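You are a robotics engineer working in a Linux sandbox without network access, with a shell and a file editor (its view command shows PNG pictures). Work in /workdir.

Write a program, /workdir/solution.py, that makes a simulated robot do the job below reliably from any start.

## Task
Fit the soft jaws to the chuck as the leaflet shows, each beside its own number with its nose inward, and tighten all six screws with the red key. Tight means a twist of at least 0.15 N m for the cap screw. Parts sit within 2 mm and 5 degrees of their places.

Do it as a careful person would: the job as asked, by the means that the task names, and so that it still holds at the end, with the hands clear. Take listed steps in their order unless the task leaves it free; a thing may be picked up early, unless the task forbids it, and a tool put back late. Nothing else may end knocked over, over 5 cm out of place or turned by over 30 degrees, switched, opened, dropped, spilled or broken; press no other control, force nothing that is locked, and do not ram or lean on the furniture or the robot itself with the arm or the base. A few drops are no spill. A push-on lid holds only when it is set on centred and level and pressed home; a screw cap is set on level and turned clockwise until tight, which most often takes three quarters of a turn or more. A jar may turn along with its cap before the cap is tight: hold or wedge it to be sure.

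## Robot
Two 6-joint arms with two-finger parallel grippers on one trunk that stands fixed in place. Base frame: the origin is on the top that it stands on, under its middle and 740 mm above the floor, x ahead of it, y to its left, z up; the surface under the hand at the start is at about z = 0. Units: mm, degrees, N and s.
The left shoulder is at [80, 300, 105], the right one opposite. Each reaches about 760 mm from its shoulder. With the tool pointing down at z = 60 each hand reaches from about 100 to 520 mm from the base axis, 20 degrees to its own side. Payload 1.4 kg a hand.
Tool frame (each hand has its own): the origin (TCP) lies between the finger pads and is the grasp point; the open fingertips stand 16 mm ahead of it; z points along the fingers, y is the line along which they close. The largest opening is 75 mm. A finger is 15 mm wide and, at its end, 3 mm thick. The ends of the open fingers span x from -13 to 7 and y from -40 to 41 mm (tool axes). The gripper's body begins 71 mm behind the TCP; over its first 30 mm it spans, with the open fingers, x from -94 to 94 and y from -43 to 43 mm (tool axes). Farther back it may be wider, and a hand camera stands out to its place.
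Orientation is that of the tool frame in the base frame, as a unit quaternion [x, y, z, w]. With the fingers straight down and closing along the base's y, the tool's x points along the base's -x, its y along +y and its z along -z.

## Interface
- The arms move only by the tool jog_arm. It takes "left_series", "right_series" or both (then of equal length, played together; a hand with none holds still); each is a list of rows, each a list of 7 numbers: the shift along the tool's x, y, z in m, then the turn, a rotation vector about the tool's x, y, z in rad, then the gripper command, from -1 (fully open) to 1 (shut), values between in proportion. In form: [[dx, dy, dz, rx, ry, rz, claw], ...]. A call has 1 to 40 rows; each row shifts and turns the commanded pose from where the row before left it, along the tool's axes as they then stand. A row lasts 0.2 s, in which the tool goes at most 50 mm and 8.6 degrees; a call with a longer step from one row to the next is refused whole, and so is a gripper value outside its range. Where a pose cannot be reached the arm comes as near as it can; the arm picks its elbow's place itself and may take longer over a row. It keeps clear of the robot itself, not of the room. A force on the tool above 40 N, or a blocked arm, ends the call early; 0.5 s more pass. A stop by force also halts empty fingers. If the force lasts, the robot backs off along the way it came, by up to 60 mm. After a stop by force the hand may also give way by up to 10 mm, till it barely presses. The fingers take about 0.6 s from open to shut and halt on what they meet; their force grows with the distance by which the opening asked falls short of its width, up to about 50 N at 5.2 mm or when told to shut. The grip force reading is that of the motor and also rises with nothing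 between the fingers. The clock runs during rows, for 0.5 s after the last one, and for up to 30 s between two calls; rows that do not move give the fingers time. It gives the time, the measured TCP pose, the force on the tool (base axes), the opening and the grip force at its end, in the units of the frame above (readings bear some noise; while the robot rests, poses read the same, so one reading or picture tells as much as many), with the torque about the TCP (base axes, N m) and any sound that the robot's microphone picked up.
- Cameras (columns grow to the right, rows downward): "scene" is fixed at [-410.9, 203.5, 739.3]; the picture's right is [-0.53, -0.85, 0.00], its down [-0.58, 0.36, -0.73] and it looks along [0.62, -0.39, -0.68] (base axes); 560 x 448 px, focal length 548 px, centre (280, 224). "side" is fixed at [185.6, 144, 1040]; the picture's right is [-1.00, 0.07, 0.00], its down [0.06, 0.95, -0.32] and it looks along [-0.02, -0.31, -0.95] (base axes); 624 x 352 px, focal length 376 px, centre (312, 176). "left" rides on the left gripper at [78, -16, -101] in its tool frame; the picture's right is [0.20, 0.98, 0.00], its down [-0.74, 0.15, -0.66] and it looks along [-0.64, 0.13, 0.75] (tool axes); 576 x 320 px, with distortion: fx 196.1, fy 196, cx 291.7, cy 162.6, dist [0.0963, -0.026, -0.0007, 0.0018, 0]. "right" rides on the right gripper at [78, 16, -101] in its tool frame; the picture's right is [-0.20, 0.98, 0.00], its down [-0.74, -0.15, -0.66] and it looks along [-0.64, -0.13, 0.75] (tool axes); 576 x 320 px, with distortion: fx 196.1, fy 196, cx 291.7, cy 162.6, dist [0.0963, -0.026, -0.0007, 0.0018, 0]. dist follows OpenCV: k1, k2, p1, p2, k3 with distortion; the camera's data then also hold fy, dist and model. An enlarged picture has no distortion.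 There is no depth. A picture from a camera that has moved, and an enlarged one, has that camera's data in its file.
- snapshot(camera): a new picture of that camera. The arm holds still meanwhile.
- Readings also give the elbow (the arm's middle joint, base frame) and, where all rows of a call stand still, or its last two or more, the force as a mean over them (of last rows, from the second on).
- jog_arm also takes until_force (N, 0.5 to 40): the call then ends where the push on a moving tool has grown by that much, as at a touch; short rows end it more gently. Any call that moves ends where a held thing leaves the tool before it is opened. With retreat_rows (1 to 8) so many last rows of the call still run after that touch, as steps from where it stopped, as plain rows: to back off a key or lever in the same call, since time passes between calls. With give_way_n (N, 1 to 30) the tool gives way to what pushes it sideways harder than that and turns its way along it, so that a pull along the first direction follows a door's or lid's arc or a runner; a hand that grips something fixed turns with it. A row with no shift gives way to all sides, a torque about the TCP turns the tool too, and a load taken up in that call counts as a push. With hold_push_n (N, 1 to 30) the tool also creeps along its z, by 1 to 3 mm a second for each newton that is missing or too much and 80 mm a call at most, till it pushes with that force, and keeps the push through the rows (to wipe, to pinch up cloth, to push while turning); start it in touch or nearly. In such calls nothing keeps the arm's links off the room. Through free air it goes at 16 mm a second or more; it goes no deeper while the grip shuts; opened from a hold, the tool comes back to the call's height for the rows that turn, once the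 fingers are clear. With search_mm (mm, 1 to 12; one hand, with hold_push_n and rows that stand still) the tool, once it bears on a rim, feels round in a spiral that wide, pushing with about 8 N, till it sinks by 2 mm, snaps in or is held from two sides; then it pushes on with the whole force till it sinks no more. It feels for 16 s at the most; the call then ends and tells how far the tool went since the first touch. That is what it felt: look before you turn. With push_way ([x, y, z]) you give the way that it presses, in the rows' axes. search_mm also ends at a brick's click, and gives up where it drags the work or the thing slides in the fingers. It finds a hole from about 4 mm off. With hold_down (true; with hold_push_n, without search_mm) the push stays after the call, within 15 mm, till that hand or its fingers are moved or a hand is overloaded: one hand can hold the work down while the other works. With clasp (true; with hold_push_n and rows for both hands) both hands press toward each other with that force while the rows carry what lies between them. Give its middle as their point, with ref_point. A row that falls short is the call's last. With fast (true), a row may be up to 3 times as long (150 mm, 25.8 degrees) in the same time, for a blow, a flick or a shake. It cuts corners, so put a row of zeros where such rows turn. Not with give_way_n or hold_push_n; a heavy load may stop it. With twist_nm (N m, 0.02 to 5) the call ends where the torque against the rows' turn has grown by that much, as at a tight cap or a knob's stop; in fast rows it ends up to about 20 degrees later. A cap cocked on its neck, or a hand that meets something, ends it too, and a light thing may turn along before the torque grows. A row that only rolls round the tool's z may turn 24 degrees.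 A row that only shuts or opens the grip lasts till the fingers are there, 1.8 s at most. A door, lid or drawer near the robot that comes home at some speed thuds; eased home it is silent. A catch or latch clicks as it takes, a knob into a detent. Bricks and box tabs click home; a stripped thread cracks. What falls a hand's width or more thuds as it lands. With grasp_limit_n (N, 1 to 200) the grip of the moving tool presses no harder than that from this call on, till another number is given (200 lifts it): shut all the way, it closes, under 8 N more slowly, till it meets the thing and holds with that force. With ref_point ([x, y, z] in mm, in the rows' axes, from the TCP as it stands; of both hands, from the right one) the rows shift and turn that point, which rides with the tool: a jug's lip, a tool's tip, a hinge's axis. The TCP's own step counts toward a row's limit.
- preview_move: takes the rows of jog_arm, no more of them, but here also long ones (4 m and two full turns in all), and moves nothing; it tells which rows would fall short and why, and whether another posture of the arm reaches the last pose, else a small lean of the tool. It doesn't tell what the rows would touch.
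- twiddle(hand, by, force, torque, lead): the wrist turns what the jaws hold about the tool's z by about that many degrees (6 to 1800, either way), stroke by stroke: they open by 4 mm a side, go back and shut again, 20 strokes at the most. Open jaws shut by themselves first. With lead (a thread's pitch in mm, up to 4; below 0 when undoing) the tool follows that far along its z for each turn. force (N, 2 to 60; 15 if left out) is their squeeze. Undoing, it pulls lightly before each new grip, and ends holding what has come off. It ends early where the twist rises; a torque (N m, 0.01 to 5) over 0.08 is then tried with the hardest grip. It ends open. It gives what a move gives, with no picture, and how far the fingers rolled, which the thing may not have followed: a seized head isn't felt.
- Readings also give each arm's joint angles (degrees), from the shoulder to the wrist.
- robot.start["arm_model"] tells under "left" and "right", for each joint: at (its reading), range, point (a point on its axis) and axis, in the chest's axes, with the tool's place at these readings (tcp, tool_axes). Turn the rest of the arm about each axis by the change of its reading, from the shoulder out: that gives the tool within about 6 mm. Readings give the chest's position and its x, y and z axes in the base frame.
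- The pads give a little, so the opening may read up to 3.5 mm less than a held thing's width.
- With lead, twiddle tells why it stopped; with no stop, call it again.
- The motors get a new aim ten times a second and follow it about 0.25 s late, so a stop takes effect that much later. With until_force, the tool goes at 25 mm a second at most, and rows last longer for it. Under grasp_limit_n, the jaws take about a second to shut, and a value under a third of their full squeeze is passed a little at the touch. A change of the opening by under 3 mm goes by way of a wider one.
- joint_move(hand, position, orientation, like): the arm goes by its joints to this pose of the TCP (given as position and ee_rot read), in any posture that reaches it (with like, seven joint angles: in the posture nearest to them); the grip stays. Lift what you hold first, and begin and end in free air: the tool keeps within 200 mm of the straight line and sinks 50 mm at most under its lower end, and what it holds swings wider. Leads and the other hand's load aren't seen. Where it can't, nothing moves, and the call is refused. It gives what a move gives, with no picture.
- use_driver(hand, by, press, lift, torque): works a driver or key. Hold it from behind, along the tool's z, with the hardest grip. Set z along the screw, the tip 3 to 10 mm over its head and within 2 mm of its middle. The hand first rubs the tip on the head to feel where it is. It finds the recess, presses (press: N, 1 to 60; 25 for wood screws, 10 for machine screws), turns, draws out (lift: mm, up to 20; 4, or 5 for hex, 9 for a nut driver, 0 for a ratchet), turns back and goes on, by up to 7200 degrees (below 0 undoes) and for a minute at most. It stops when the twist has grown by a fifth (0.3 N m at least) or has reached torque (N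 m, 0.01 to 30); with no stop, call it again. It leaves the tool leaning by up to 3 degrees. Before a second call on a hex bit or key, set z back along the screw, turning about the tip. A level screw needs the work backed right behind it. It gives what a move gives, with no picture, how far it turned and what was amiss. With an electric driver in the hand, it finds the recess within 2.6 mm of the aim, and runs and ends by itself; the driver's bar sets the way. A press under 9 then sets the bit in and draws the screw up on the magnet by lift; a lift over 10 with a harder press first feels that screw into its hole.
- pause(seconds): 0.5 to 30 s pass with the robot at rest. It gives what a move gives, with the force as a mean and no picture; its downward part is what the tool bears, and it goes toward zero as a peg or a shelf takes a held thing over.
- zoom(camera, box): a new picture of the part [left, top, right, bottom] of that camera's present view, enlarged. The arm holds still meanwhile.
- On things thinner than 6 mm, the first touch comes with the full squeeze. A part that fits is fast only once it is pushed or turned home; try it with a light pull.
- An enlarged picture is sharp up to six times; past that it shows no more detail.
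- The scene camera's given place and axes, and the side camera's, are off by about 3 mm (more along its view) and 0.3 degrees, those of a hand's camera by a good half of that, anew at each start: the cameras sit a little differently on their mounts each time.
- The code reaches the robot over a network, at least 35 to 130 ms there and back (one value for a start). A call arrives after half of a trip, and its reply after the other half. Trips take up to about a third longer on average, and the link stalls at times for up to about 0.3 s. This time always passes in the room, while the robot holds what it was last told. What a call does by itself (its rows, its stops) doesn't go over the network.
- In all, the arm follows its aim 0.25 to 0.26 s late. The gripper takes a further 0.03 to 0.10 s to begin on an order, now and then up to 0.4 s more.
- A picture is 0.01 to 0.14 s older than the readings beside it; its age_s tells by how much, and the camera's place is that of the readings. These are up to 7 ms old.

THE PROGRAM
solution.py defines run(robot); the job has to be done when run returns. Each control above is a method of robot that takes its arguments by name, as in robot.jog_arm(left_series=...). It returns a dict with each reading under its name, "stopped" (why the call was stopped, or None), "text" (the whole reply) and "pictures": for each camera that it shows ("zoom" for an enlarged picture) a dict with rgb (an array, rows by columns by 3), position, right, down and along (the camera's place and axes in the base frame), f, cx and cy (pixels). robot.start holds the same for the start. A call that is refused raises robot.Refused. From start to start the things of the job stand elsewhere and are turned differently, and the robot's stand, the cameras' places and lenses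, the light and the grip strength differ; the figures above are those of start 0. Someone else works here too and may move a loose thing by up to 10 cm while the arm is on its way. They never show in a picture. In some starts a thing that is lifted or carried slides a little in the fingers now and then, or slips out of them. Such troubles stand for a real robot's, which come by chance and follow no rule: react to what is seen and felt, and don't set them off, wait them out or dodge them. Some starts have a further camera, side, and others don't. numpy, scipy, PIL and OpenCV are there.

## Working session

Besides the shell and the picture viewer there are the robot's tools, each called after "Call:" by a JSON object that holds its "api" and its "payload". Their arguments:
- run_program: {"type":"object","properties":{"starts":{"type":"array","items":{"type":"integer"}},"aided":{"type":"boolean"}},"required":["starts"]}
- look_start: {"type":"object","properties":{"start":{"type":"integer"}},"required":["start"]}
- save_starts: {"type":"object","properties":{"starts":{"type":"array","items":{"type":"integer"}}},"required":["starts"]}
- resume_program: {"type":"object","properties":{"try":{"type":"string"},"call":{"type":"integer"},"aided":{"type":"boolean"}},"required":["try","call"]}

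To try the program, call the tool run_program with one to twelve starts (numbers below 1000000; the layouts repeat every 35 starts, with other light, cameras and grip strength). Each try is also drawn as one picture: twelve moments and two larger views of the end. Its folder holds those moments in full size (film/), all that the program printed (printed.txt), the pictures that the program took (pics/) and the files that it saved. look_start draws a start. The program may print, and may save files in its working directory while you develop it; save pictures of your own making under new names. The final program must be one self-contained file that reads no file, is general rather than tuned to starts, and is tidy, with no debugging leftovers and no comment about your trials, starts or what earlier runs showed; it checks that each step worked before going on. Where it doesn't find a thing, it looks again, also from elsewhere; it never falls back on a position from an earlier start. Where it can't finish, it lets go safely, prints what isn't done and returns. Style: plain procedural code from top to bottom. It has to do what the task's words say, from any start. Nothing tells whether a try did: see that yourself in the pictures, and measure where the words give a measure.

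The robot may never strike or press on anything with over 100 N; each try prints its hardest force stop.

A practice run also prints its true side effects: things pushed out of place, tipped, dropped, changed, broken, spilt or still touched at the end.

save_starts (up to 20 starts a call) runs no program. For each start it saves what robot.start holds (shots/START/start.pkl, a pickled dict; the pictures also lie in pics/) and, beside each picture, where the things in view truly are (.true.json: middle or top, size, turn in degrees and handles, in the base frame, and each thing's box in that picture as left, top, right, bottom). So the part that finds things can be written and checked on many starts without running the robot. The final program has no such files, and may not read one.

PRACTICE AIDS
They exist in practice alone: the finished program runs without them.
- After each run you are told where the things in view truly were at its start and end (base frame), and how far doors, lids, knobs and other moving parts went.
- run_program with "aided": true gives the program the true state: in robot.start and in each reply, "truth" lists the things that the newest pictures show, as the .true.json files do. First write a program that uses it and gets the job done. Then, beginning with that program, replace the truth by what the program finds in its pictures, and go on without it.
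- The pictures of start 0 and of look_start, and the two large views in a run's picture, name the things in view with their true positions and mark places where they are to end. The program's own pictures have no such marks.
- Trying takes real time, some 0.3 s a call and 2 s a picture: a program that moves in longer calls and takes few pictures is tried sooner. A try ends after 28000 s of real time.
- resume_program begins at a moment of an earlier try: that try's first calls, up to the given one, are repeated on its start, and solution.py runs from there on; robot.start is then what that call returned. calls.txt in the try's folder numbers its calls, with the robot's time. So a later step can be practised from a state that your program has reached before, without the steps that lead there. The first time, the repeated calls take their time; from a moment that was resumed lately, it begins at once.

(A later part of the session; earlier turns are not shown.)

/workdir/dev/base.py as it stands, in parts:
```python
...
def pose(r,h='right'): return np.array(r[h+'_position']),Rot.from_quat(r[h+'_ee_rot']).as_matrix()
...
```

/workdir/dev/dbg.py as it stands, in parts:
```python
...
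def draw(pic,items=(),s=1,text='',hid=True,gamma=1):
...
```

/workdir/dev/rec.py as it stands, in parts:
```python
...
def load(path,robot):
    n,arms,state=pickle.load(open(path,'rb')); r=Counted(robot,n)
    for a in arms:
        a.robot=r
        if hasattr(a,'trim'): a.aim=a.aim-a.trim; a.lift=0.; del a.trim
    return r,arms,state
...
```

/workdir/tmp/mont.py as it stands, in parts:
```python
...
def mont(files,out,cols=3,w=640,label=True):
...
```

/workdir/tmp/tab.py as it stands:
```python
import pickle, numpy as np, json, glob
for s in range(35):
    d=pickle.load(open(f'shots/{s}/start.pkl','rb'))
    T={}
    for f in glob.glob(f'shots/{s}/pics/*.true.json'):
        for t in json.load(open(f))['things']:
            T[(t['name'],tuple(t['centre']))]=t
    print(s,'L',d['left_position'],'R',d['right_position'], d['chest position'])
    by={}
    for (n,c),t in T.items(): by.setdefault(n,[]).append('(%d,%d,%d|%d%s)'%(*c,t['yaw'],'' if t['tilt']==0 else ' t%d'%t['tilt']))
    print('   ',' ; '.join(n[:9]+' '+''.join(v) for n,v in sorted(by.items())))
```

```bash
cd /workdir; cat runs/029_start46/printed.txt | cut -c1-220; ls runs/029_start46 runs/029_start46/film; python tmp/tab.py | cut -c1-260
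```

```text
leaflet [436.16  59.37] -41.99999999999999
cal 0.96 185 [ 0.93 -0.05  2.18] [ 75.41 -11.81 112.25  67.39  22.74 -32.89]
cal 0.94 182 [ 1.21  1.38 -1.1 ] [67.18  9.02 89.3  82.33 28.41 23.75]
cal 0.87 208 [1.65 0.74 2.43] [ 82.25  -6.35 111.6   83.05  51.53 100.45]
cal 0.83 197 [0.24 1.7  0.96] [ 77.21 -39.84 134.83  54.97  45.18  59.36]
cal 0.89 170 [-2.04 -0.59 -2.43] [ 31.81 -35.89 127.47  63.16   2.85  91.6 ]
cal 0.9 180 [-1.33  1.42 -0.34] [ 24.96 -34.5  127.38  52.81 -21.93 -16.31]
cal 0.88 210 [-3.07  0.69 -2.12] [  9.14  -6.3  110.69  83.13 -46.58 -98.98]
cal 0.89 154 [-1.47  1.08 -1.87] [ 20.85   7.04  92.26  82.13 -13.37  36.89]
cal 0.89 170 [0.74 0.39 0.45] [ 60.41 -35.31 127.14  64.25   2.3  -88.88]
calibrated 1.398202689418405 [ 0.    0.37  0.19 -1.57 -2.41 -1.01] [-0.    0.01  0.01 -0.04 -0.26  0.  ] [ 0.64  0.66 -0.65 -0.44 -0.18 -0.21] [ 247.34 -104.32   55.5 ] 46.07625587968447
leaflet [431.12  63.92] -41.99999999999999
== chuck at 41 s cpu 8
lookout right [ 353.59 -185.85  195.  ] spot_tools
key? [ 531.98 -308.54  110.  ] 0.79 0.92 95 [ 557.13 -326.98    2.72] -44
block? [ 403.12 -315.45   20.  ] 0.59 0.33 21 [ 398.61 -292.16   -1.68] 42
block? [ 360.71 -214.04   20.  ] 0.54 0.32 19 [ 378.9  -234.97    3.06] 134
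lookout right [ 374.32 -320.62  195.  ] spot_tools
block? [ 401.65 -231.72   20.  ] 0.69 0.86 42 [ 400.83 -263.92   -6.59] 137
True
== tools at 49 s cpu 8
lookout right [ 353.59 -185.85  195.  ] spot_screws
screw? [ 397.24 -212.4    20.  ] score 0.87 share 1.00 n 32 dark 0.15 tilt 0 sunk 14 [ 384.69 -213.     22.48]
screw? [ 432.11 -246.08   20.  ] score 0.88 share 1.00 n 36 dark 0.26 tilt 0 sunk 14 [ 416.76 -243.94   22.29]
screw? [ 466.7  -280.33   20.  ] score 0.84 share 1.00 n 40 dark 0.37 tilt 0 sunk 14 [ 448.8  -274.87   22.21]
screw? [ 363.74 -110.37   20.  ] score 0.51 share 0.24 n 12 dark 0.95 tilt 84 sunk 0 [ 365.66 -105.17    5.54]
screw? [ 380.93 -279.18   20.  ] score 0.34 share 0.26 n 9 dark 1.02 tilt 0 sunk 14 [ 380.12 -278.52   23.5 ]
screw? [ 412.94 -310.35   20.  ] score 0.35 share 0.26 n 10 dark 1.03 tilt 0 sunk 14 [ 411.43 -308.87   24.26]
screw? [ 737.67 -136.55   20.  ] score 0.74 share 0.43 n 26 dark 0.15 tilt 83 sunk 0 [ 766.92 -130.31    6.02]
lookout right [ 374.32 -320.62  195.  ] spot_screws
screw? [ 376.37 -721.49   20.  ] score 0.17 share 0.00 n 0 dark 1.04 tilt 84 sunk 0 [ 381.69 -741.61    5.4 ]
screw? [ 411.32 -312.09   20.  ] score 0.35 share 0.22 n 13 dark 1.03 tilt 83 sunk 0 [ 398.08 -322.28   25.6 ]
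screw? [ 731.23 -143.95   20.  ] score 0.78 share 0.38 n 22 dark 0.15 tilt 84 sunk 0 [ 752.6  -129.8     5.59]
screw? [ 702.43 -126.24   20.  ] score 0.78 share 0.47 n 27 dark 0.38 tilt 86 sunk 0 [ 724.74 -108.26    5.21]
screw? [ 415.28 -760.12   20.  ] score 0.36 share 0.16 n 9 dark 0.96 tilt 83 sunk 0 [ 420.35 -785.19    5.23]
lookout right [277.84 -72.47 195.  ] spot_screws
screw? [ 362.88 -104.64   20.  ] score 0.72 share 0.40 n 25 dark 0.73 tilt 87 sunk 0 [ 367.82 -115.84    4.98]
screw? [241.14  12.89  20.  ] score 0.61 share 0.13 n 6 dark 1.38 tilt 83 sunk 0 [233.32  22.17   5.75]
lookout right [ 336.16 -451.52  195.  ] spot_screws
screw? [ 331.99 -692.39   20.  ] score 0.41 share 0.19 n 11 dark 0.89 tilt 83 sunk 0 [ 324.52 -696.53    5.59]
screw? [ 640.53 -662.27   20.  ] score 0.46 share 0.31 n 20 dark 0.62 tilt 85 sunk 0 [ 647.84 -679.11    5.79]
screw? [ 215.26 -825.68   20.  ] score 0.41 share 0.20 n 12 dark 0.28 tilt 1 sunk 0 [ 214.2  -844.19   17.93]
screw? [ 690.66 -600.91   20.  ] score 0.49 share 0.26 n 16 dark 0.49 tilt 85 sunk 0 [ 704.82 -615.09    5.74]
screw? [ 613.2  -687.08   20.  ] score 0.39 share 0.21 n 14 dark 0.96 tilt 85 sunk 0 [ 637.69 -686.72    6.06]
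screw? [ 372.36 -731.03   20.  ] score 0.40 share 0.20 n 11 dark 0.88 tilt 84 sunk 0 [ 358.01 -729.36    5.09]
screw? [ 356.81 -716.38   20.  ] score 0.45 share 0.25 n 14 dark 0.93 tilt 84 sunk 0 [ 349.22 -720.69    5.3 ]
screw? [ 596.31 -710.22   20.  ] score 0.40 share 0.24 n 15 dark 0.97 tilt 85 sunk 0 [ 605.35 -722.64    6.29]
screw? [ 573.69 -738.53   20.  ] score 0.41 share 0.19 n 12 dark 0.98 tilt 85 sunk 0 [ 588.86 -741.28    6.14]
screw? [ 425.41 -784.68   20.  ] score 0.42 share 0.21 n 12 dark 0.93 tilt 84 sunk 0 [ 410.13 -779.86    4.9 ]
screw? [ 232.17 -801.57   20.  ] score 0.39 share 0.26 n 15 dark 0.82 tilt 83 sunk 0 [ 228.95 -827.9     5.71]
screw? [ 307.54 -720.95   20.  ] score 0.35 share 0.26 n 15 dark 0.84 tilt 85 sunk 0 [ 308.82 -739.45    5.67]
screw? [ 257.95 -775.19   20.  ] score 0.40 share 0.33 n 18 dark 0.79 tilt 82 sunk 0 [ 265.94 -784.48    5.98]
screw? [ 283.38 -749.18   20.  ] score 0.37 share 0.37 n 22 dark 0.76 tilt 84 sunk 0 [ 283.87 -766.91    5.52]
screw? [ 268.05 -764.86   20.  ] score 0.41 share 0.29 n 16 dark 0.74 tilt 85 sunk 0 [ 265.5  -783.52    5.58]
screw? [ 275.17 -757.57   20.  ] score 0.37 share 0.24 n 14 dark 0.86 tilt 83 sunk 0 [ 275.2  -777.86    5.76]
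screw? [ 297.11 -731.64   20.  ] score 0.40 share 0.31 n 18 dark 0.85 tilt 84 sunk 0 [ 298.69 -752.76    5.91]
lookout right [161.27  -1.72 195.  ] spot_screws
screw? [238.78  18.8   20.  ] score 0.52 share 0.31 n 19 dark 0.98 tilt 84 sunk 0 [251.09  14.02   5.18]
screw? [ 92.7  110.84  20.  ] score 0.54 share 0.29 n 20 dark 1.54 tilt 84 sunk 0 [ 91.26 106.94   5.59]
screw? [ 73.1 354.   20. ] score 0.60 share 0.48 n 26 dark 0.31 tilt 83 sunk 0 [ 73.3  367.36   5.23]
screw? [ 72.68 128.82  20.  ] score 0.68 share 0.32 n 19 dark 0.79 tilt 86 sunk 0 [ 79.83 136.08   5.14]
screw? [-89.15 162.9   20.  ] score 0.65 share 0.33 n 8 dark 1.41 tilt 84 sunk 0 [-92.12 168.34   5.13]
lookout right [ 246.25 -554.04  195.  ] spot_screws
screw? [ 332.66 -702.55   20.  ] score 0.48 share 0.27 n 16 dark 0.72 tilt 84 sunk 0 [ 331.14 -724.94    6.11]
screw? [ 179.67 -878.56   20.  ] score 0.52 share 0.32 n 19 dark 0.30 tilt 0 sunk 0 [ 174.81 -899.55   17.69]
screw? [ 596.77 -692.38   20.  ] score 0.47 share 0.29 n 18 dark 0.40 tilt 86 sunk 0 [ 606.62 -713.1     5.37]
screw? [ 580.98 -715.21   20.  ] score 0.39 share 0.25 n 13 dark 0.89 tilt 83 sunk 0 [ 600.54 -719.91    5.49]
screw? [ 635.73 -642.72   20.  ] score 0.46 share 0.24 n 15 dark 0.50 tilt 85 sunk 0 [ 652.71 -658.71    5.85]
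screw? [ 517.64 -789.28   20.  ] score 0.39 share 0.23 n 14 dark 0.91 tilt 84 sunk 0 [ 517.03 -814.28    4.65]
screw? [ 392.9  -761.75   20.  ] score 0.40 share 0.21 n 12 dark 0.96 tilt 84 sunk 0 [ 396.07 -768.63    4.72]
screw? [ 415.11 -783.82   20.  ] score 0.41 share 0.21 n 12 dark 0.94 tilt 84 sunk 0 [ 394.9  -767.45    4.69]
screw? [ 494.96 -812.48   20.  ] score 0.40 share 0.21 n 13 dark 0.98 tilt 85 sunk 0 [ 504.58 -826.33    6.08]
lookout right [ 121.44 -608.95  195.  ] spot_screws
screw? [ 308.57 -687.22   20.  ] score 0.53 share 0.33 n 19 dark 0.31 tilt 0 sunk 0 [ 322.13 -699.76   17.96]
screw? [ 120.82 -912.25   20.  ] score 0.54 share 0.30 n 18 dark 0.32 tilt 0 sunk 0 [ 115.85 -928.65   18.02]
screw? [ 551.79 -717.28   20.  ] score 0.34 share 0.20 n 10 dark 0.96 tilt 86 sunk 0 [ 577.13 -730.21    5.25]
screw? [ 566.79 -701.89   20.  ] score 0.30 share 0.32 n 7 dark 6.15 tilt 87 sunk 0 [ 589.59 -713.77    4.99]
screw? [ 514.36 -763.72   20.  ] score 0.38 share 0.24 n 15 dark 0.99 tilt 86 sunk 0 [ 535.2  -774.82    5.52]
screw? [ 355.89 -733.07   20.  ] score 0.41 share 0.26 n 15 dark 0.94 tilt 0 sunk 0 [ 341.78 -718.69   17.81]
screw? [ 523.52 -752.7    20.  ] score 0.38 share 0.24 n 15 dark 1.00 tilt 86 sunk 0 [ 544.46 -764.3     5.46]
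screw? [ 489.4  -795.43   20.  ] score 0.38 share 0.26 n 16 dark 0.95 tilt 86 sunk 0 [ 504.69 -810.51    5.56]
screw? [ 534.8  -738.14   20.  ] score 0.39 share 0.25 n 15 dark 0.96 tilt 86 sunk 0 [ 556.88 -749.38    5.49]
screw? [ 382.82 -759.11   20.  ] score 0.42 share 0.27 n 16 dark 0.96 tilt 0 sunk 0 [ 397.29 -772.24   17.91]
screw? [ 540.47 -732.28   20.  ] score 0.38 share 0.23 n 14 dark 0.98 tilt 86 sunk 0 [ 561.61 -743.92    5.45]
screw? [ 501.53 -780.24   20.  ] score 0.39 share 0.26 n 16 dark 0.94 tilt 86 sunk 0 [ 518.73 -793.95    5.58]
screw? [ 410.14 -786.33   20.  ] score 0.43 share 0.27 n 16 dark 0.97 tilt 0 sunk 0 [ 400.52 -775.3    17.08]
screw? [ 474.2  -811.52   20.  ] score 0.38 share 0.16 n 10 dark 0.95 tilt 86 sunk 0 [ 493.19 -825.03    5.68]
screw? [ 241.15 -765.34   20.  ] score 0.44 share 0.17 n 10 dark 0.88 tilt 84 sunk 0 [ 251.06 -775.26    6.13]
lookout right [ -14.89 -605.97  195.  ] spot_screws
screw? [  55.98 -901.37   20.  ] score 0.46 share 0.26 n 15 dark 0.78 tilt 83 sunk 0 [  60.56 -912.6     5.89]
screw? [ 139.51 -803.88   20.  ] score 0.40 share 0.27 n 16 dark 0.81 tilt 84 sunk 0 [ 142.38 -820.76    6.1 ]
screw? [ 191.1  -739.04   20.  ] score 0.39 share 0.23 n 14 dark 0.76 tilt 85 sunk 0 [ 200.74 -752.74    5.43]
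screw? [ 104.62 -842.99   20.  ] score 0.41 share 0.27 n 15 dark 0.76 tilt 82 sunk 0 [ 102.13 -865.29    5.2 ]
screw? [ 157.92 -777.53   20.  ] score 0.40 share 0.31 n 19 dark 0.81 tilt 85 sunk 0 [ 167.35 -790.66    5.77]
screw? [ 198.67 -729.13   20.  ] score 0.39 share 0.32 n 13 dark 0.82 tilt 83 sunk 0 [ 210.51 -743.01    5.42]
screw? [  80.47 -870.45   20.  ] score 0.41 share 0.21 n 12 dark 0.91 tilt 83 sunk 0 [  78.64 -891.46    6.09]
screw? [ 167.53 -765.18   20.  ] score 0.38 share 0.23 n 14 dark 0.84 tilt 86 sunk 0 [ 180.12 -777.01    5.25]
False
== screws at 112 s cpu 26
CHECKPOINT survey call 128
lookout right [186.88 -11.68 195.  ] spot_jaws
jaw? 0 [79.68 96.17 22.  ] 0.76 0.93 117 [ 84.97 109.88   4.68] -42
lookout right [296.84 -92.32 195.  ] spot_jaws
jaw? 1 [ 472.37 -269.04   22.  ] 0.38 0.23 34 [ 449.6  -257.93   -1.24] -59
jaw? 1 [ 385.05 -182.83   22.  ] 0.4 0.21 19 [ 387.22 -197.57   -2.8 ] 158
jaw? 2 [ 438.13 -322.51   22.  ] 0.29 0.14 7 [ 435.3  -316.14    5.65] 85
jaw? 2 [ 384.3  -212.35   22.  ] 0.47 0.25 21 [ 404.47 -214.59   -8.7 ] 165
jaw? 2 [ 565.51 -369.58   22.  ] 0.37 0.25 11 [ 597.64 -380.6    -0.39] 74
lookout right [ 362.42 -211.87  195.  ] spot_jaws
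jaw? 1 [ 470.81 -271.47   22.  ] 0.47 0.16 20 [ 453.63 -267.41   -3.65] 155
jaw? 1 [ 409.29 -337.23   22.  ] 0.34 0.15 14 [ 393.43 -316.07    5.76] 130
jaw? 1 [ 383.85 -187.18   22.  ] 0.44 0.15 12 [ 377.36 -199.13   15.34] -157
jaw? 2 [ 641.15 -345.42   22.  ] 0.47 0.18 21 [ 666.11 -366.48    0.69] -26
jaw? 2 [ 684.26 -388.99   22.  ] 0.39 0.17 20 [ 664.45 -365.67    1.26] -23
lookout right [ 371.33 -347.93  195.  ] spot_jaws
jaw? 1 [ 418.6  -227.65   22.  ] 0.52 0.25 12 [ 414.57 -235.12   -2.16] 111
jaw? 1 [ 470.98 -277.16   22.  ] 0.44 0.19 22 [ 469.12 -272.93   -9.53] 17
jaw? 1 [704.46 -85.84  22.  ] 0.48 0.23 23 [701.51 -94.59  -4.31] -155
jaw? 2 [ 670.2 -347.5   22. ] 0.43 0.14 21 [ 669.36 -335.75   -5.94] -14
jaw? 2 [ 633.66 -316.34   22.  ] 0.44 0.18 27 [ 653.91 -340.72   -0.53] -44
jaw? 2 [ 764.35 -324.21   22.  ] 0.34 0.15 15 [ 763.   -337.69  -12.91] 172
lookout right [ 321.9  -475.02  195.  ] spot_jaws
jaw? 1 [ 568.75 -286.03   22.  ] 0.34 0.16 20 [ 562.59 -301.48    4.58] -112
jaw? 1 [ 518.02 -361.45   22.  ] 0.34 0.2 30 [ 555.08 -354.74    0.21] 84
jaw? 1 [ 514.79 -304.54   22.  ] 0.29 0.15 18 [ 553.85 -292.33   -0.12] -50
jaw? 2 [ 674.63 -310.49   22.  ] 0.36 0.19 28 [ 663.02 -307.16   -1.75] -39
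jaw? 2 [ 707.77 -228.46   22.  ] 0.56 0.3 17 [ 696.12 -242.92    7.56] -149
jaw? 2 [ 683.8  -231.86   22.  ] 0.51 0.39 14 [ 676.91 -235.26   10.85] -96
lookout right [ 223.4 -569.3  195. ] spot_jaws
jaw? 1 [ 631.62 -640.96   22.  ] 0.27 0.16 20 [ 610.25 -633.94   -1.73] -128
jaw? 1 [ 664.13 -601.55   22.  ] 0.24 0.1 13 [ 639.85 -604.04   -1.47] -125
jaw? 1 [ 654.03 -616.11   22.  ] 0.25 0.09 11 [ 631.44 -615.21   -1.88] -126
jaw? 2 [ 212.06 -572.45   22.  ] 0.25 0.11 7 [ 224.09 -572.94   -0.83] 129
jaw? 2 [ 450.1  -795.26   22.  ] 0.28 0.16 11 [ 437.96 -779.63   -0.35] 129
jaw? 2 [ 683.41 -540.42   22.  ] 0.19 0.08 11 [ 665.53 -543.78    2.6 ] 179
lookout left [141.53  -4.27 195.  ] spot_jaws
jaw? 2 [102.14 -38.55  22.  ] 0.85 0.96 99 [104.09 -38.43   0.99] -144
lookout left [262.48  58.7  195.  ] spot_jaws
lookout left [375. 300. 195.] spot_jaws
lookout left [345.49 433.12 195.  ] spot_jaws
jaw? 1 [573.06 341.94  22.  ] 0.27 0.24 29 [547.44 354.76  -9.64] 84
jaw? 1 [524.56 134.4   22.  ] 0.16 0.12 11 [503.36 143.1   -4.04] 144
STOP stopped in row 4 (left hand): the arm was blocked (hand on something outside); the commanded pose is now the measured one 75.0
travel stopped: stopped in row 4 (left hand): the arm was blocked (hand on something outside); the commanded pose is now the measured one
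STOP stopped in row 4 (left hand): the arm was blocked (forearm on something outside); the commanded pose is now the measured one 75.0
travel stopped: stopped in row 4 (left hand): the arm was blocked (forearm on something outside); the commanded pose is now the measured one
STOP stopped in row 4 (left hand): the arm was blocked; the commanded pose is now the measured one 75.0
travel stopped: stopped in row 4 (left hand): the arm was blocked; the commanded pose is now the measured one
TROUBLE the left arm is blocked: stopped in row 4 (left hand): the arm was blocked; the commanded pose is now the measured one
== jaw step at 155 s cpu 34
lookout right [186.88 -11.68 195.  ] spot_jaws
lookout right [296.84 -92.32 195.  ] spot_jaws
jaw? 1 [ 585.94 -372.38   22.  ] 0.38 0.16 13 [ 596.   -370.02    8.2 ] -42
jaw? 1 [ 470.45 -268.15   22.  ] 0.39 0.13 13 [ 436.73 -250.37    0.74] 157
jaw? 1 [ 384.76 -182.59   22.  ] 0.4 0.21 20 [ 389.47 -199.26   -3.06] 157
lookout right [ 362.42 -211.87  195.  ] spot_jaws
jaw? 1 [ 409.62 -337.76   22.  ] 0.34 0.12 11 [ 391.37 -313.78    9.49] 130
jaw? 1 [ 470.63 -270.56   22.  ] 0.47 0.18 22 [ 456.92 -266.33   -7.82] 151
jaw? 1 [ 384.   -186.24   22.  ] 0.45 0.16 13 [ 381.99 -198.53    8.37] -164
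lookout right [ 371.33 -347.93  195.  ] spot_jaws
jaw? 1 [ 418.08 -226.95   22.  ] 0.53 0.2 10 [ 414.17 -235.12   -2.9 ] 111
jaw? 1 [ 470.15 -277.96   22.  ] 0.45 0.15 19 [ 458.83 -277.92    4.57] -4
jaw? 1 [702.92 -86.02  22.  ] 0.5 0.24 24 [689.06 -98.56   1.66] -155
lookout right [ 321.9  -475.02  195.  ] spot_jaws
jaw? 1 [ 569.2  -286.18   22.  ] 0.32 0.19 19 [ 553.23 -298.01    7.95] -154
jaw? 1 [ 518.5  -360.99   22.  ] 0.34 0.21 31 [ 543.37 -355.9     9.06] 83
jaw? 1 [ 514.88 -304.85   22.  ] 0.28 0.13 15 [ 542.44 -294.71    5.31] -39
lookout right [ 223.4 -569.3  195. ] spot_jaws
jaw? 1 [ 632.41 -642.2    22.  ] 0.27 0.12 15 [ 622.03 -637.45   -8.32] -134
jaw? 1 [ 663.02 -603.19   22.  ] 0.25 0.09 11 [ 640.92 -607.14   -3.07] -128
jaw? 1 [ 650.75 -618.41   22.  ] 0.24 0.1 12 [ 627.17 -618.28   -1.24] -125
lookout left [141.53  -4.27 195.  ] spot_jaws
lookout left [262.48  58.7  195.  ] spot_jaws
jaw? 1 [ 333.91 -248.26   22.  ] 0.42 0.23 27 [ 305.32 -251.15   -6.12] 29
lookout left [375. 300. 195.] spot_jaws
lookout left [345.49 433.12 195.  ] spot_jaws
jaw? 1 [443.96 191.43  22.  ] 0.27 0.17 8 [451.83 176.55   3.87] 135
jaw? 1 [574.47 337.23  22.  ] 0.29 0.17 15 [573.69 333.14  -3.34] 170
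STOP stopped in row 5 (left hand): the arm was blocked (forearm on something outside); the commanded pose is now the measured one 75.0
< truncated lines 180-433 >
...ped: stopped in row 4 (left hand): the arm was blocked; the commanded pose is now the measured one
STOP stopped in row 5 (left hand): the arm was blocked; the commanded pose is now the measured one 75.0
travel stopped: stopped in row 5 (left hand): the arm was blocked; the commanded pose is now the measured one
STOP stopped in row 4 (left hand): the arm was blocked; the commanded pose is now the measured one 75.0
travel stopped: stopped in row 4 (left hand): the arm was blocked; the commanded pose is now the measured one
TROUBLE the left arm is blocked: stopped in row 4 (left hand): the arm was blocked; the commanded pose is now the measured one
== jaw step at 444 s cpu 77
lookout right [186.88 -11.68 195.  ] spot_jaws
lookout right [296.84 -92.32 195.  ] spot_jaws
jaw? 1 [ 471.1  -269.33   22.  ] 0.39 0.15 15 [ 436.07 -250.54    1.46] 157
jaw? 1 [ 385.37 -183.08   22.  ] 0.41 0.18 17 [ 387.55 -199.15    1.18] 158
jaw? 1 [ 588.23 -373.83   22.  ] 0.39 0.15 10 [ 598.95 -371.51    7.21] -41
lookout right [ 362.42 -211.87  195.  ] spot_jaws
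jaw? 1 [ 470.74 -271.72   22.  ] 0.47 0.1 13 [ 454.45 -265.8    -3.63] 155
jaw? 1 [ 409.47 -337.67   22.  ] 0.34 0.14 14 [ 393.66 -316.77    5.04] 130
jaw? 1 [ 383.96 -187.3    22.  ] 0.48 0.14 11 [ 374.69 -199.45   20.3 ] -153
lookout right [ 371.33 -347.93  195.  ] spot_jaws
jaw? 1 [ 418.8  -227.87   22.  ] 0.52 0.26 12 [ 414.38 -235.91   -1.19] 113
jaw? 1 [ 470.64 -278.7    22.  ] 0.43 0.19 22 [ 470.04 -273.31  -10.69] 17
jaw? 1 [704.3  -87.19  22.  ] 0.48 0.25 25 [699.72 -92.77  -0.98] -150
lookout right [ 321.9  -475.02  195.  ] spot_jaws
jaw? 1 [ 568.19 -285.77   22.  ] 0.32 0.2 23 [ 571.49 -293.29   -7.51] 104
jaw? 1 [ 517.94 -361.04   22.  ] 0.34 0.17 17 [ 559.26 -349.94   -0.39] -169
jaw? 1 [ 513.59 -304.98   22.  ] 0.29 0.13 16 [ 560.11 -289.46   -5.26] -50
lookout right [ 223.4 -569.3  195. ] spot_jaws
jaw? 1 [ 633.85 -639.87   22.  ] 0.28 0.13 17 [ 599.44 -630.95    4.62] -129
jaw? 1 [ 664.5  -604.25   22.  ] 0.24 0.11 14 [ 636.86 -602.92    0.55] -124
jaw? 1 [ 649.23 -623.23   22.  ] 0.26 0.1 13 [ 629.46 -624.61   -4.6 ] -126
lookout left [141.53  -4.27 195.  ] spot_jaws
lookout left [262.48  58.7  195.  ] spot_jaws
jaw? 1 [ 400.05 -191.41   22.  ] 0.59 0.24 24 [ 413.38 -203.89    4.52] 135
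lookout left [375. 300. 195.] spot_jaws
lookout left [345.49 433.12 195.  ] spot_jaws
jaw? 1 [439.61 194.88  22.  ] 0.27 0.21 8 [445.49 182.3   -0.24] 134
STOP stopped in row 5 (left hand): the arm was blocked (hand on something outside); the commanded pose is now the measured one 75.0
travel stopped: stopped in row 5 (left hand): the arm was blocked (hand on something outside); the commanded pose is now the measured one
STOP stopped in row 4 (left hand): the arm was blocked; the commanded pose is now the measured one 75.0
travel stopped: stopped in row 4 (left hand): the arm was blocked; the commanded pose is now the measured one
STOP stopped in row 4 (left hand): the arm was blocked; the commanded pose is now the measured one 75.0
travel stopped: stopped in row 4 (left hand): the arm was blocked; the commanded pose is now the measured one
TROUBLE the left arm is blocked: stopped in row 4 (left hand): the arm was blocked; the commanded pose is now the measured one
== jaw step at 484 s cpu 82
CHECKPOINT jaws call 562
runs/029_start46:
calls.txt
film
film.png
jaws.pkl
log.pkl
pics
printed.txt
solution.py
survey.pkl
wide.pkl

runs/029_start46/film:
00_0s.png
01_22s.png
02_53s.png
03_85s.png
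04_114s.png
05_143s.png
06_189s.png
07_239s.png
08_296s.png
09_392s.png
10_485s.png
11_592s.png
0 L [306.0, 297.3, 178.4] R [398.3, -296.3, 105.8] [0.2, 0.1, 105.0]
    cap screw (251,-306,18|11)(414,-322,24|45)(418,-374,18|105)(435,-181,18|-167)(497,-248,18|69)(548,-228,18|71) ; chuck lea (458,91,133|-54) ; soft jaw (39,-126,15|-144)(42,139,15|-179)(192,49,15|-83) ; t-handle  (580,-368,65|-45)
1 L [296.8, 243.4, 135.0] R [395.6, -296.7, 122.3] [-0.1, -0.2, 105.0]
    cap screw (439,-322,16|-16 t35)(370,-396,18|-167)(433,-461,18|34)(426,-242,18|-93)(520,-286,24|45)(646,-213,18|-124) ; chuck lea (512,200,133|-40) ; g clamp (233,488,13|-60) ; soft jaw (199,-69,15|177)(184,120,15|107)(295,20,15|133) ; t-handle  (651,-368,6
2 L [396.6, 296.6, 117.0] R [397.1, -296.6, 121.6] [0.0, 0.1, 105.0]
    cap screw (270,-305,18|-90)(319,-371,18|50)(493,-481,18|-123)(505,-187,18|-116)(553,-235,18|90)(640,-278,18|175) ; chuck lea (571,9,133|-32) ; g clamp (233,488,13|-60) ; soft jaw (113,-122,15|-170)(164,98,15|-71)(247,16,15|-9) ; t-handle  (651,-368,65|-45)
3 L [397.5, 296.5, 116.6] R [188.3, -627.8, 121.4] [0.0, 0.2, 105.0]
    cap screw (314,-362,18|80)(484,-494,18|58)(535,-515,18|-153)(544,-267,18|25)(620,-341,16|-44 t34)(648,-475,18|-108) ; chuck lea (646,-69,133|-52) ; g clamp (304,417,13|-60) ; soft jaw (183,-104,15|-35)(273,101,15|91)(293,-44,15|-41)
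4 L [396.9, 298.0, 118.3] R [398.0, -297.0, 121.4] [0.1, 0.1, 105.1]
    cap screw (398,-318,18|-177)(404,-410,18|57)(463,-470,18|3)(427,-255,18|-76)(629,-197,18|-127)(637,-247,18|-20) ; chuck lea (500,80,133|-30) ; g clamp (233,488,13|-60) ; soft jaw (133,-139,15|-101)(119,37,15|76)(239,41,15|52) ; t-handle  (651,-368,65|-45)
5 L [387.3, 220.7, 126.0] R [188.2, -627.7, 121.8] [0.1, -0.2, 105.0]
    cap screw (432,-352,18|-99)(457,-466,18|-104)(485,-540,18|5)(506,-336,18|-76)(555,-392,24|45)(600,-395,18|-12) ; chuck lea (557,-5,133|-32) ; g clamp (269,382,13|-60) ; soft jaw (226,51,15|136)(139,-73,15|-160)(263,-135,15|-31)
6 L [305.2, 300.3, 126.7] R [396.6, -296.6, 121.8] [0.2, 0.1, 105.0]
    cap screw (417,-325,24|45)(449,-357,24|45)(365,-411,18|-127)(448,-118,18|123)(555,-243,18|139)(587,-219,18|70) ; chuck lea (466,88,133|-37) ; g clamp (198,453,13|-60) ; soft jaw (250,51,15|-139)(125,11,15|70)(297,6,15|25) ; t-handle  (615,-403,65|-45)
7 L [305.0, 296.7, 132.2] R [189.3, -627.2, 120.9] [-0.1, -0.1, 104.9]
    cap screw (329,-321,18|-9)(493,-416,18|-20)(605,-445,18|-79)(484,-286,24|-101)(604,-204,18|73)(650,-411,18|93) ; chuck lea (552,65,133|-53) ; g clamp (304,417,13|-60) ; soft jaw (188,-41,15|38)(159,83,15|39)(386,-51,15|-148)
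8 L [396.4, 296.0, 116.7] R [170.3, -536.0, 121.7] [0.0, -0.1, 105.1]
    cap screw (494,-349,16|-41 t35)(455,-414,18|-165)(485,-517,18|-62)(586,-221,18|-146)(590,-357,24|45)(622,-389,24|45) ; chuck lea (691,-40,133|-52) ; g clamp (304,417,13|-60) ; soft jaw (243,-63,15|-179)(235,142,15|-88)(328,-6,15|-5)
9 L [395.9, 300.5, 116.9] R [396.9, -296.7, 121.8] [0.1, -0.0, 105.1]
    cap screw (416,-294,18|-75)(292,-356,18|176)(381,-406,18|-140)(510,-181,18|10)(554,-277,18|171)(565,-200,18|90) ; chuck lea (518,62,133|-46) ; g clamp (233,488,13|-60) ; soft jaw (190,123,15|0)(79,97,15|168)(199,-11,15|-39) ; t-handle  (651,-368,65|-45)
10 L [397.6, 296.7, 118.6] R [395.3, -296.5, 122.4] [-0.0, -0.1, 105.0]
    cap screw (435,-296,18|115)(439,-400,18|-147)(431,-509,18|-39)(549,-173,18|-169)(536,-235,18|63)(587,-354,24|45) ; chuck lea (643,2,133|-55) ; g clamp (269,453,13|-60) ; soft jaw (179,-55,15|9)(299,149,15|-88)(332,-8,15|70) ; t-handle  (686,-403,65|-45)
11 L [305.9, 298.7, 130.9] R [396.6, -296.8, 126.5] [0.1, -0.1, 105.0]
    cap screw (238,-201,24|102)(267,-266,18|113)(333,-386,18|1)(382,-219,24|45)(414,-251,24|45)(445,-283,24|45) ; chuck lea (431,55,133|-41) ; g clamp (127,523,13|-60) ; soft jaw (92,101,15|137)(-73,142,15|-127)(106,-39,15|31) ; t-handle  (544,-332,65|-45)
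12 L [306.7, 296.7, 118.8] R [397.0, -296.7, 122.3] [0.0, 0.1, 104.9]
    cap screw (355,-423,18|-22)(441,-391,18|135)(437,-482,18|159)(436,-267,18|171)(490,-457,18|164)(573,-338,18|-19) ; chuck lea (535,-39,133|-52) ; g clamp (198,453,13|-60) ; soft jaw (101,-97,15|-33)(107,5,15|58)(190,-62,15|-7) ; t-handle  (615,-403,65|-45)
13 L [393.3, 296.5, 118.0] R [396.5, -296.6, 121.6] [0.1, 0.1, 105.1]
    cap screw (380,-334,18|55)(484,-322,24|45)(374,-432,18|-35)(509,-218,18|173)(520,-286,24|45)(607,-300,18|-110) ; chuck lea (603,11,133|-39) ; g clamp (233,488,13|-60) ; soft jaw (134,-144,15|92)(57,103,15|-45)(193,-55,15|132) ; t-handle  (651,-368,65|-45)
14 L [396.9, 296.5, 117.3] R [396.5, -296.8, 122.1] [0.0, -0.0, 104.9]
    cap screw (393,-226,24|-168)(484,-322,24|45)(523,-385,18|-165)(567,-207,18|-114)(519,-221,18|41)(552,-318,24|45) ; chuck lea (593,49,133|-48) ; g clamp (233,488,13|-60) ; soft jaw (155,41,15|-88)(194,136,15|-115)(208,-46,15|20) ; t-handle  (651,-368,65|-45
15 L [396.6, 296.5, 117.2] R [396.9, -296.6, 122.3] [0.0, 0.0, 105.1]
    cap screw (435,-317,18|81)(382,-326,18|131)(583,-423,18|-132)(488,-255,24|45)(536,-164,18|-15)(552,-318,24|45) ; chuck lea (605,18,133|-45) ; g clamp (233,488,13|-60) ; soft jaw (102,15,15|50)(184,144,15|17)(308,26,15|-165) ; t-handle  (651,-368,65|-45)
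16 L [396.8, 296.1, 116.6] R [397.1, -296.8, 122.1] [0.2, -0.1, 104.8]
    cap screw (291,-307,18|139)(250,-371,18|-126)(510,-482,18|-144)(453,-240,18|-10)(539,-260,18|93)(446,-430,18|51) ; chuck lea (603,44,133|-60) ; g clamp (233,488,13|-60) ; soft jaw (163,-64,15|111)(167,99,15|2)(298,8,15|56) ; t-handle  (651,-368,65|-45)
17 L [386.9, 220.7, 131.3] R [188.8, -627.6, 121.0] [-0.1, 0.1, 105.1]
    cap screw (303,-419,18|-73)(514,-472,18|-63)(559,-515,18|93)(454,-311,24|154)(578,-369,18|-98)(591,-460,18|-67) ; chuck lea (597,-40,133|-52) ; g clamp (269,382,13|-60) ; soft jaw (207,-78,15|132)(285,86,15|147)(307,-42,15|17)
18 L [395.6, 296.7, 116.9] R [396.7, -296.7, 121.8] [-0.1, 0.1, 105.0]
    cap screw (268,-391,18|-107)(520,-357,24|45)(421,-340,18|-156)(523,-125,18|-105)(584,-298,18|108)(494,-452,18|-155) ; chuck lea (612,23,133|-38) ; g clamp (269,453,13|-60) ; soft jaw (250,107,15|90)(143,26,15|-5)(339,-21,15|87) ; t-handle  (686,-403,65|-45
19 L [394.3, 296.5, 117.3] R [396.3, -297.1, 122.0] [-0.1, 0.1, 105.2]
    cap screw (395,-202,18|-69)(449,-286,24|45)(481,-318,24|45)(410,-99,24|-149)(542,-217,18|-151)(516,-283,24|45) ; chuck lea (524,-9,133|-47) ; g clamp (198,523,13|-60) ; soft jaw (141,-20,15|-37)(0,105,15|-10)(251,111,15|5) ; t-handle  (615,-332,65|-45)
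20 L [396.5, 296.3, 116.5] R [397.6, -296.7, 121.6] [-0.1, 0.0, 105.1]
    cap screw (488,-255,18|125)(347,-413,18|109)(467,-412,18|-103)(550,-207,18|113)(571,-291,18|76)(595,-416,18|32) ; chuck lea (572,-31,133|-43) ; g clamp (269,453,13|-60) ; soft jaw (171,4,15|-68)(247,158,15|177)(283,5,15|131) ; t-handle  (686,-403,65|-45)
21 L [393.2, 296.5, 118.0] R [189.1, -627.6, 121.4] [-0.2, -0.1, 105.0]
    cap screw (215,-525,24|0)(182,-602,16|159 t35)(60,-677,18|160)(332,-490,18|-13)(330,-566,18|-104)(374,-613,18|139) ; chuck lea (532,-371,133|-81) ; duct tape (620,640,24|-90) ; g clamp (610,180,13|-105) ; soft jaw (308,-128,15|21)(348,-23,15|174)(251,-187,
22 L [397.3, 296.7, 125.4] R [399.6, -296.5, 127.3] [-0.0, -0.1, 105.0]
    cap screw (364,-420,18|66)(479,-408,18|-32)(423,-421,18|179)(511,-236,24|-112)(590,-357,24|45)(608,-275,18|-130) ; chuck lea (628,6,133|-36) ; g clamp (304,417,13|-60) ; soft jaw (190,-60,15|119)(362,121,15|-169)(263,-172,15|56) ; t-handle  (721,-438,65|-4
23 L [304.4, 296.8, 130.5] R [397.3, -296.6, 121.9] [0.1, -0.0, 105.0]
    cap screw (272,-351,18|-60)(324,-368,18|-139)(461,-455,18|79)(485,-212,18|11)(518,-311,18|-107)(588,-285,18|101) ; chuck lea (577,4,133|-48) ; g clamp (198,453,13|-60) ; soft jaw (291,35,15|159)(237,161,15|-87)(153,-60,15|-61) ; t-handle  (615,-403,65|-45)
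24 L [397.3, 296.4, 117.1] R [397.1, -296.0, 121.8] [0.0, -0.1, 104.9]
    cap screw (418,-298,18|-10)(453,-337,18|79)(468,-462,18|-52)(491,-218,18|-76)(540,-261,18|-127)(604,-169,18|-85) ; chuck lea (613,37,133|-39) ; g clamp (233,488,13|-60) ; soft jaw (341,163,15|109)(101,-39,15|-154)(159,-104,15|34) ; t-handle  (651,-368,65|-
25 L [307.1, 300.4, 292.7] R [396.9, -296.6, 125.5] [-0.0, 0.1, 105.1]
    cap screw (250,-382,18|-48)(358,-362,18|107)(403,-395,18|-146)(487,-246,18|-59)(479,-371,18|97)(550,-245,18|151) ; chuck lea (427,73,133|-49) ; g clamp (163,488,13|-60) ; soft jaw (108,51,15|114)(133,125,15|-10)(144,-51,15|122) ; t-handle  (580,-368,65|-45
26 L [291.5, 374.3, 128.2] R [397.2, -297.0, 121.9] [0.2, 0.1, 105.1]
    cap screw (302,-265,18|174)(414,-251,24|45)(394,-390,18|145)(417,-184,24|45)(479,-192,18|88)(564,-221,18|172) ; chuck lea (519,123,133|-50) ; g clamp (163,559,13|-60) ; soft jaw (139,32,15|162)(204,153,15|56)(244,87,15|44) ; t-handle  (580,-297,65|-45)
27 L [397.9, 296.5, 112.2] R [178.3, -534.7, 121.7] [0.0, -0.0, 105.0]
    cap screw (434,-373,18|12)(547,-284,5|-107 t83)(430,-486,18|115)(541,-262,5|-158 t83)(590,-357,24|45)(648,-359,18|-97) ; chuck lea (618,-69,133|-45) ; g clamp (304,417,13|-60) ; soft jaw (165,-8,15|93)(301,149,15|46)(294,-63,15|-35)
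28 L [396.7, 296.3, 116.9] R [179.7, -532.9, 122.3] [0.1, -0.0, 104.9]
    cap screw (447,-353,18|134)(520,-357,24|45)(462,-459,18|-85)(553,-239,18|-6)(555,-322,24|45)(602,-377,18|49) ; chuck lea (588,-50,133|-51) ; g clamp (269,453,13|-60) ; soft jaw (238,31,15|-119)(120,-8,15|-138)(310,-21,15|-170)
29 L [397.0, 296.7, 120.4] R [396.7, -296.6, 122.1] [-0.1, -0.1, 105.0]
    cap screw (430,-393,18|57)(435,-443,18|-49)(360,-500,18|-155)(584,-197,18|-106)(621,-341,18|125)(601,-286,18|-71) ; chuck lea (598,55,133|-61) ; g clamp (304,417,13|-60) ; soft jaw (159,-128,15|65)(140,-42,15|-169)(238,-40,15|-142) ; t-handle  (721,-438,65
30 L [288.5, 377.2, 119.7] R [397.7, -296.9, 122.2] [0.0, 0.1, 105.1]
    cap screw (312,-309,18|41)(484,-322,24|45)(373,-387,18|-13)(462,-203,18|-84)(520,-286,24|45)(552,-318,24|45) ; chuck lea (472,124,133|-50) ; g clamp (233,488,13|-60) ; soft jaw (182,-7,15|31)(207,108,15|134)(200,-92,15|89) ; t-handle  (651,-368,65|-45)
31 L [398.0, 300.9, 113.3] R [398.5, -296.5, 122.0] [-0.1, -0.0, 105.0]
    cap screw (435,-238,18|-76)(484,-322,24|45)(440,-396,18|141)(524,-145,18|52)(556,-266,18|-177)(594,-403,18|94) ; chuck lea (554,83,133|-37) ; g clamp (233,488,13|-60) ; soft jaw (87,-102,15|-16)(205,-37,15|28)(291,88,15|90) ; t-handle  (651,-368,65|-45)
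32 L [397.5, 298.8, 122.3] R [395.5, -297.2, 122.8] [0.2, -0.0, 105.2]
    cap screw (506,-180,18|57)(466,-345,18|28)(576,-382,18|-23)(585,-230,18|-99)(520,-286,24|45)(575,-295,18|-178) ; chuck lea (512,91,133|-37) ; g clamp (233,488,13|-60) ; soft jaw (121,-67,15|-102)(110,108,15|-58)(305,27,15|-38) ; t-handle  (651,-368,65|-45)
33 L [305.6, 297.0, 178.4] R [397.0, -296.5, 121.9] [-0.1, -0.1, 105.0]
    cap screw (339,-268,18|-123)(414,-322,24|45)(426,-436,18|-120)(448,-202,18|-117)(500,-249,18|-139)(550,-161,18|-10) ; chuck lea (507,83,133|-46) ; g clamp (163,488,13|-60) ; soft jaw (209,142,15|-112)(84,92,15|-105)(254,61,15|87) ; t-handle  (580,-368,65|-
34 L [397.9, 296.4, 117.3] R [189.2, -627.1, 121.7] [0.3, -0.2, 105.0]
    cap screw (339,-444,18|128)(480,-455,18|-166)(489,-509,18|52)(510,-333,18|46)(607,-325,18|125)(638,-414,18|-24) ; chuck lea (671,-33,133|-44) ; g clamp (304,417,13|-60) ; soft jaw (190,-210,15|-117)(146,-67,15|-146)(242,-26,15|-18)
```

View /workdir/runs/029_start46/film.png

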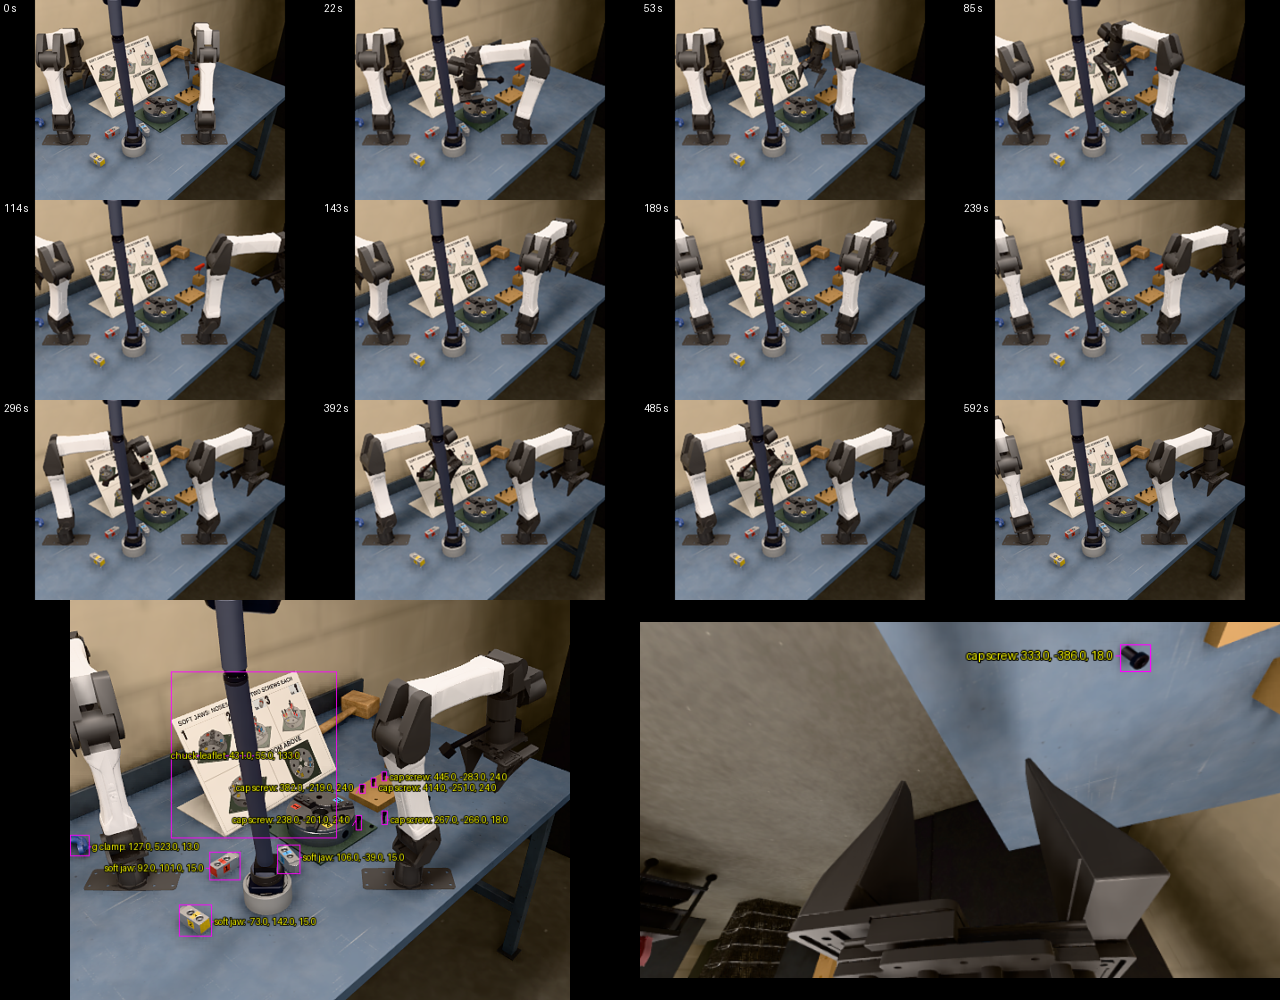

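```bash
cd /workdir; cat tmp/fake.py tmp/mont.py; cat > tmp/wd.py <<'E'
from fake import *
import sys
W=pickle.load(open(sys.argv[1]+'/wide.pkl','rb'))
idx=eval('list(range(len(W)))'+sys.argv[2]) if sys.argv[2][0]=='[' and ':' in sys.argv[2] else eval(sys.argv[2])
print(len(W))
for i in idx: print(i,W[i].pose[:3,3],W[i].pose[:3,2])
mont([draw(W[i],text=str(i)) for i in idx],'tmp/a.jpg',3,576)
E
python tmp/wd.py runs/029_start46 "[8,10,12,16,22,23,24,25]"
```

```text
import sys,pickle; sys.path.insert(0,'/workdir/dev')
from dbg import *
from m5 import *
def arms(s=0):
    r=Bag(start=pickle.load(open(f'/workdir/shots/{s}/start.pkl','rb')))
    A=make_arm(r,'right'); L=make_arm(r,'left'); A.other,L.other=L,A; A.things=L.things=[make_mast()]
    L.q=joints_for(L,frame(np.r_[L.base,0]+polar(170,60,185),facing(60,10)))
    return A,L
import sys, cv2, numpy as np
def mont(files,out,cols=3,w=640,label=True):
    ims=[]
    for f in files:
        im=cv2.imread(f) if isinstance(f,str) else f
        sc=w/im.shape[1]
        im=cv2.resize(im,None,fx=sc,fy=sc,interpolation=cv2.INTER_AREA if sc<1 else cv2.INTER_CUBIC)
        if label and isinstance(f,str): cv2.putText(im,f.split('/')[-1][:-4],(4,16),0,0.5,(0,255,255),1)
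        ims.append(im)
    rows=[]
    for k in range(0,len(ims),cols):
        g=ims[k:k+cols]; h=max(i.shape[0] for i in g)
        row=np.zeros((h,w*min(cols,len(ims)),3),np.uint8)
        for j,i in enumerate(g): row[:i.shape[0],j*w:j*w+i.shape[1]]=i[:,:w]
        rows.append(row)
    cv2.imwrite(out,np.vstack(rows))
if __name__=='__main__':
    mont(sys.argv[4:],sys.argv[1],int(sys.argv[2]),int(sys.argv[3]))
116
8 [ 242.96 -210.69  258.12] [ 0.88  0.2  -0.44]
10 [ 187.77 -142.07  258.77] [ 0.71  0.55 -0.43]
12 [ 108.96 -102.63  257.18] [ 0.42  0.8  -0.44]
16 [ 126.85 -107.78  257.09] [ 0.48  0.76 -0.43]
22 [ 97.21  99.39 258.67] [ 0.38 -0.82 -0.43]
23 [178.04 133.35 257.09] [ 0.67 -0.6  -0.44]
24 [263.44 282.68 258.86] [ 0.9   0.14 -0.42]
25 [233.62 346.82 271.75] [ 0.79  0.35 -0.51]
```

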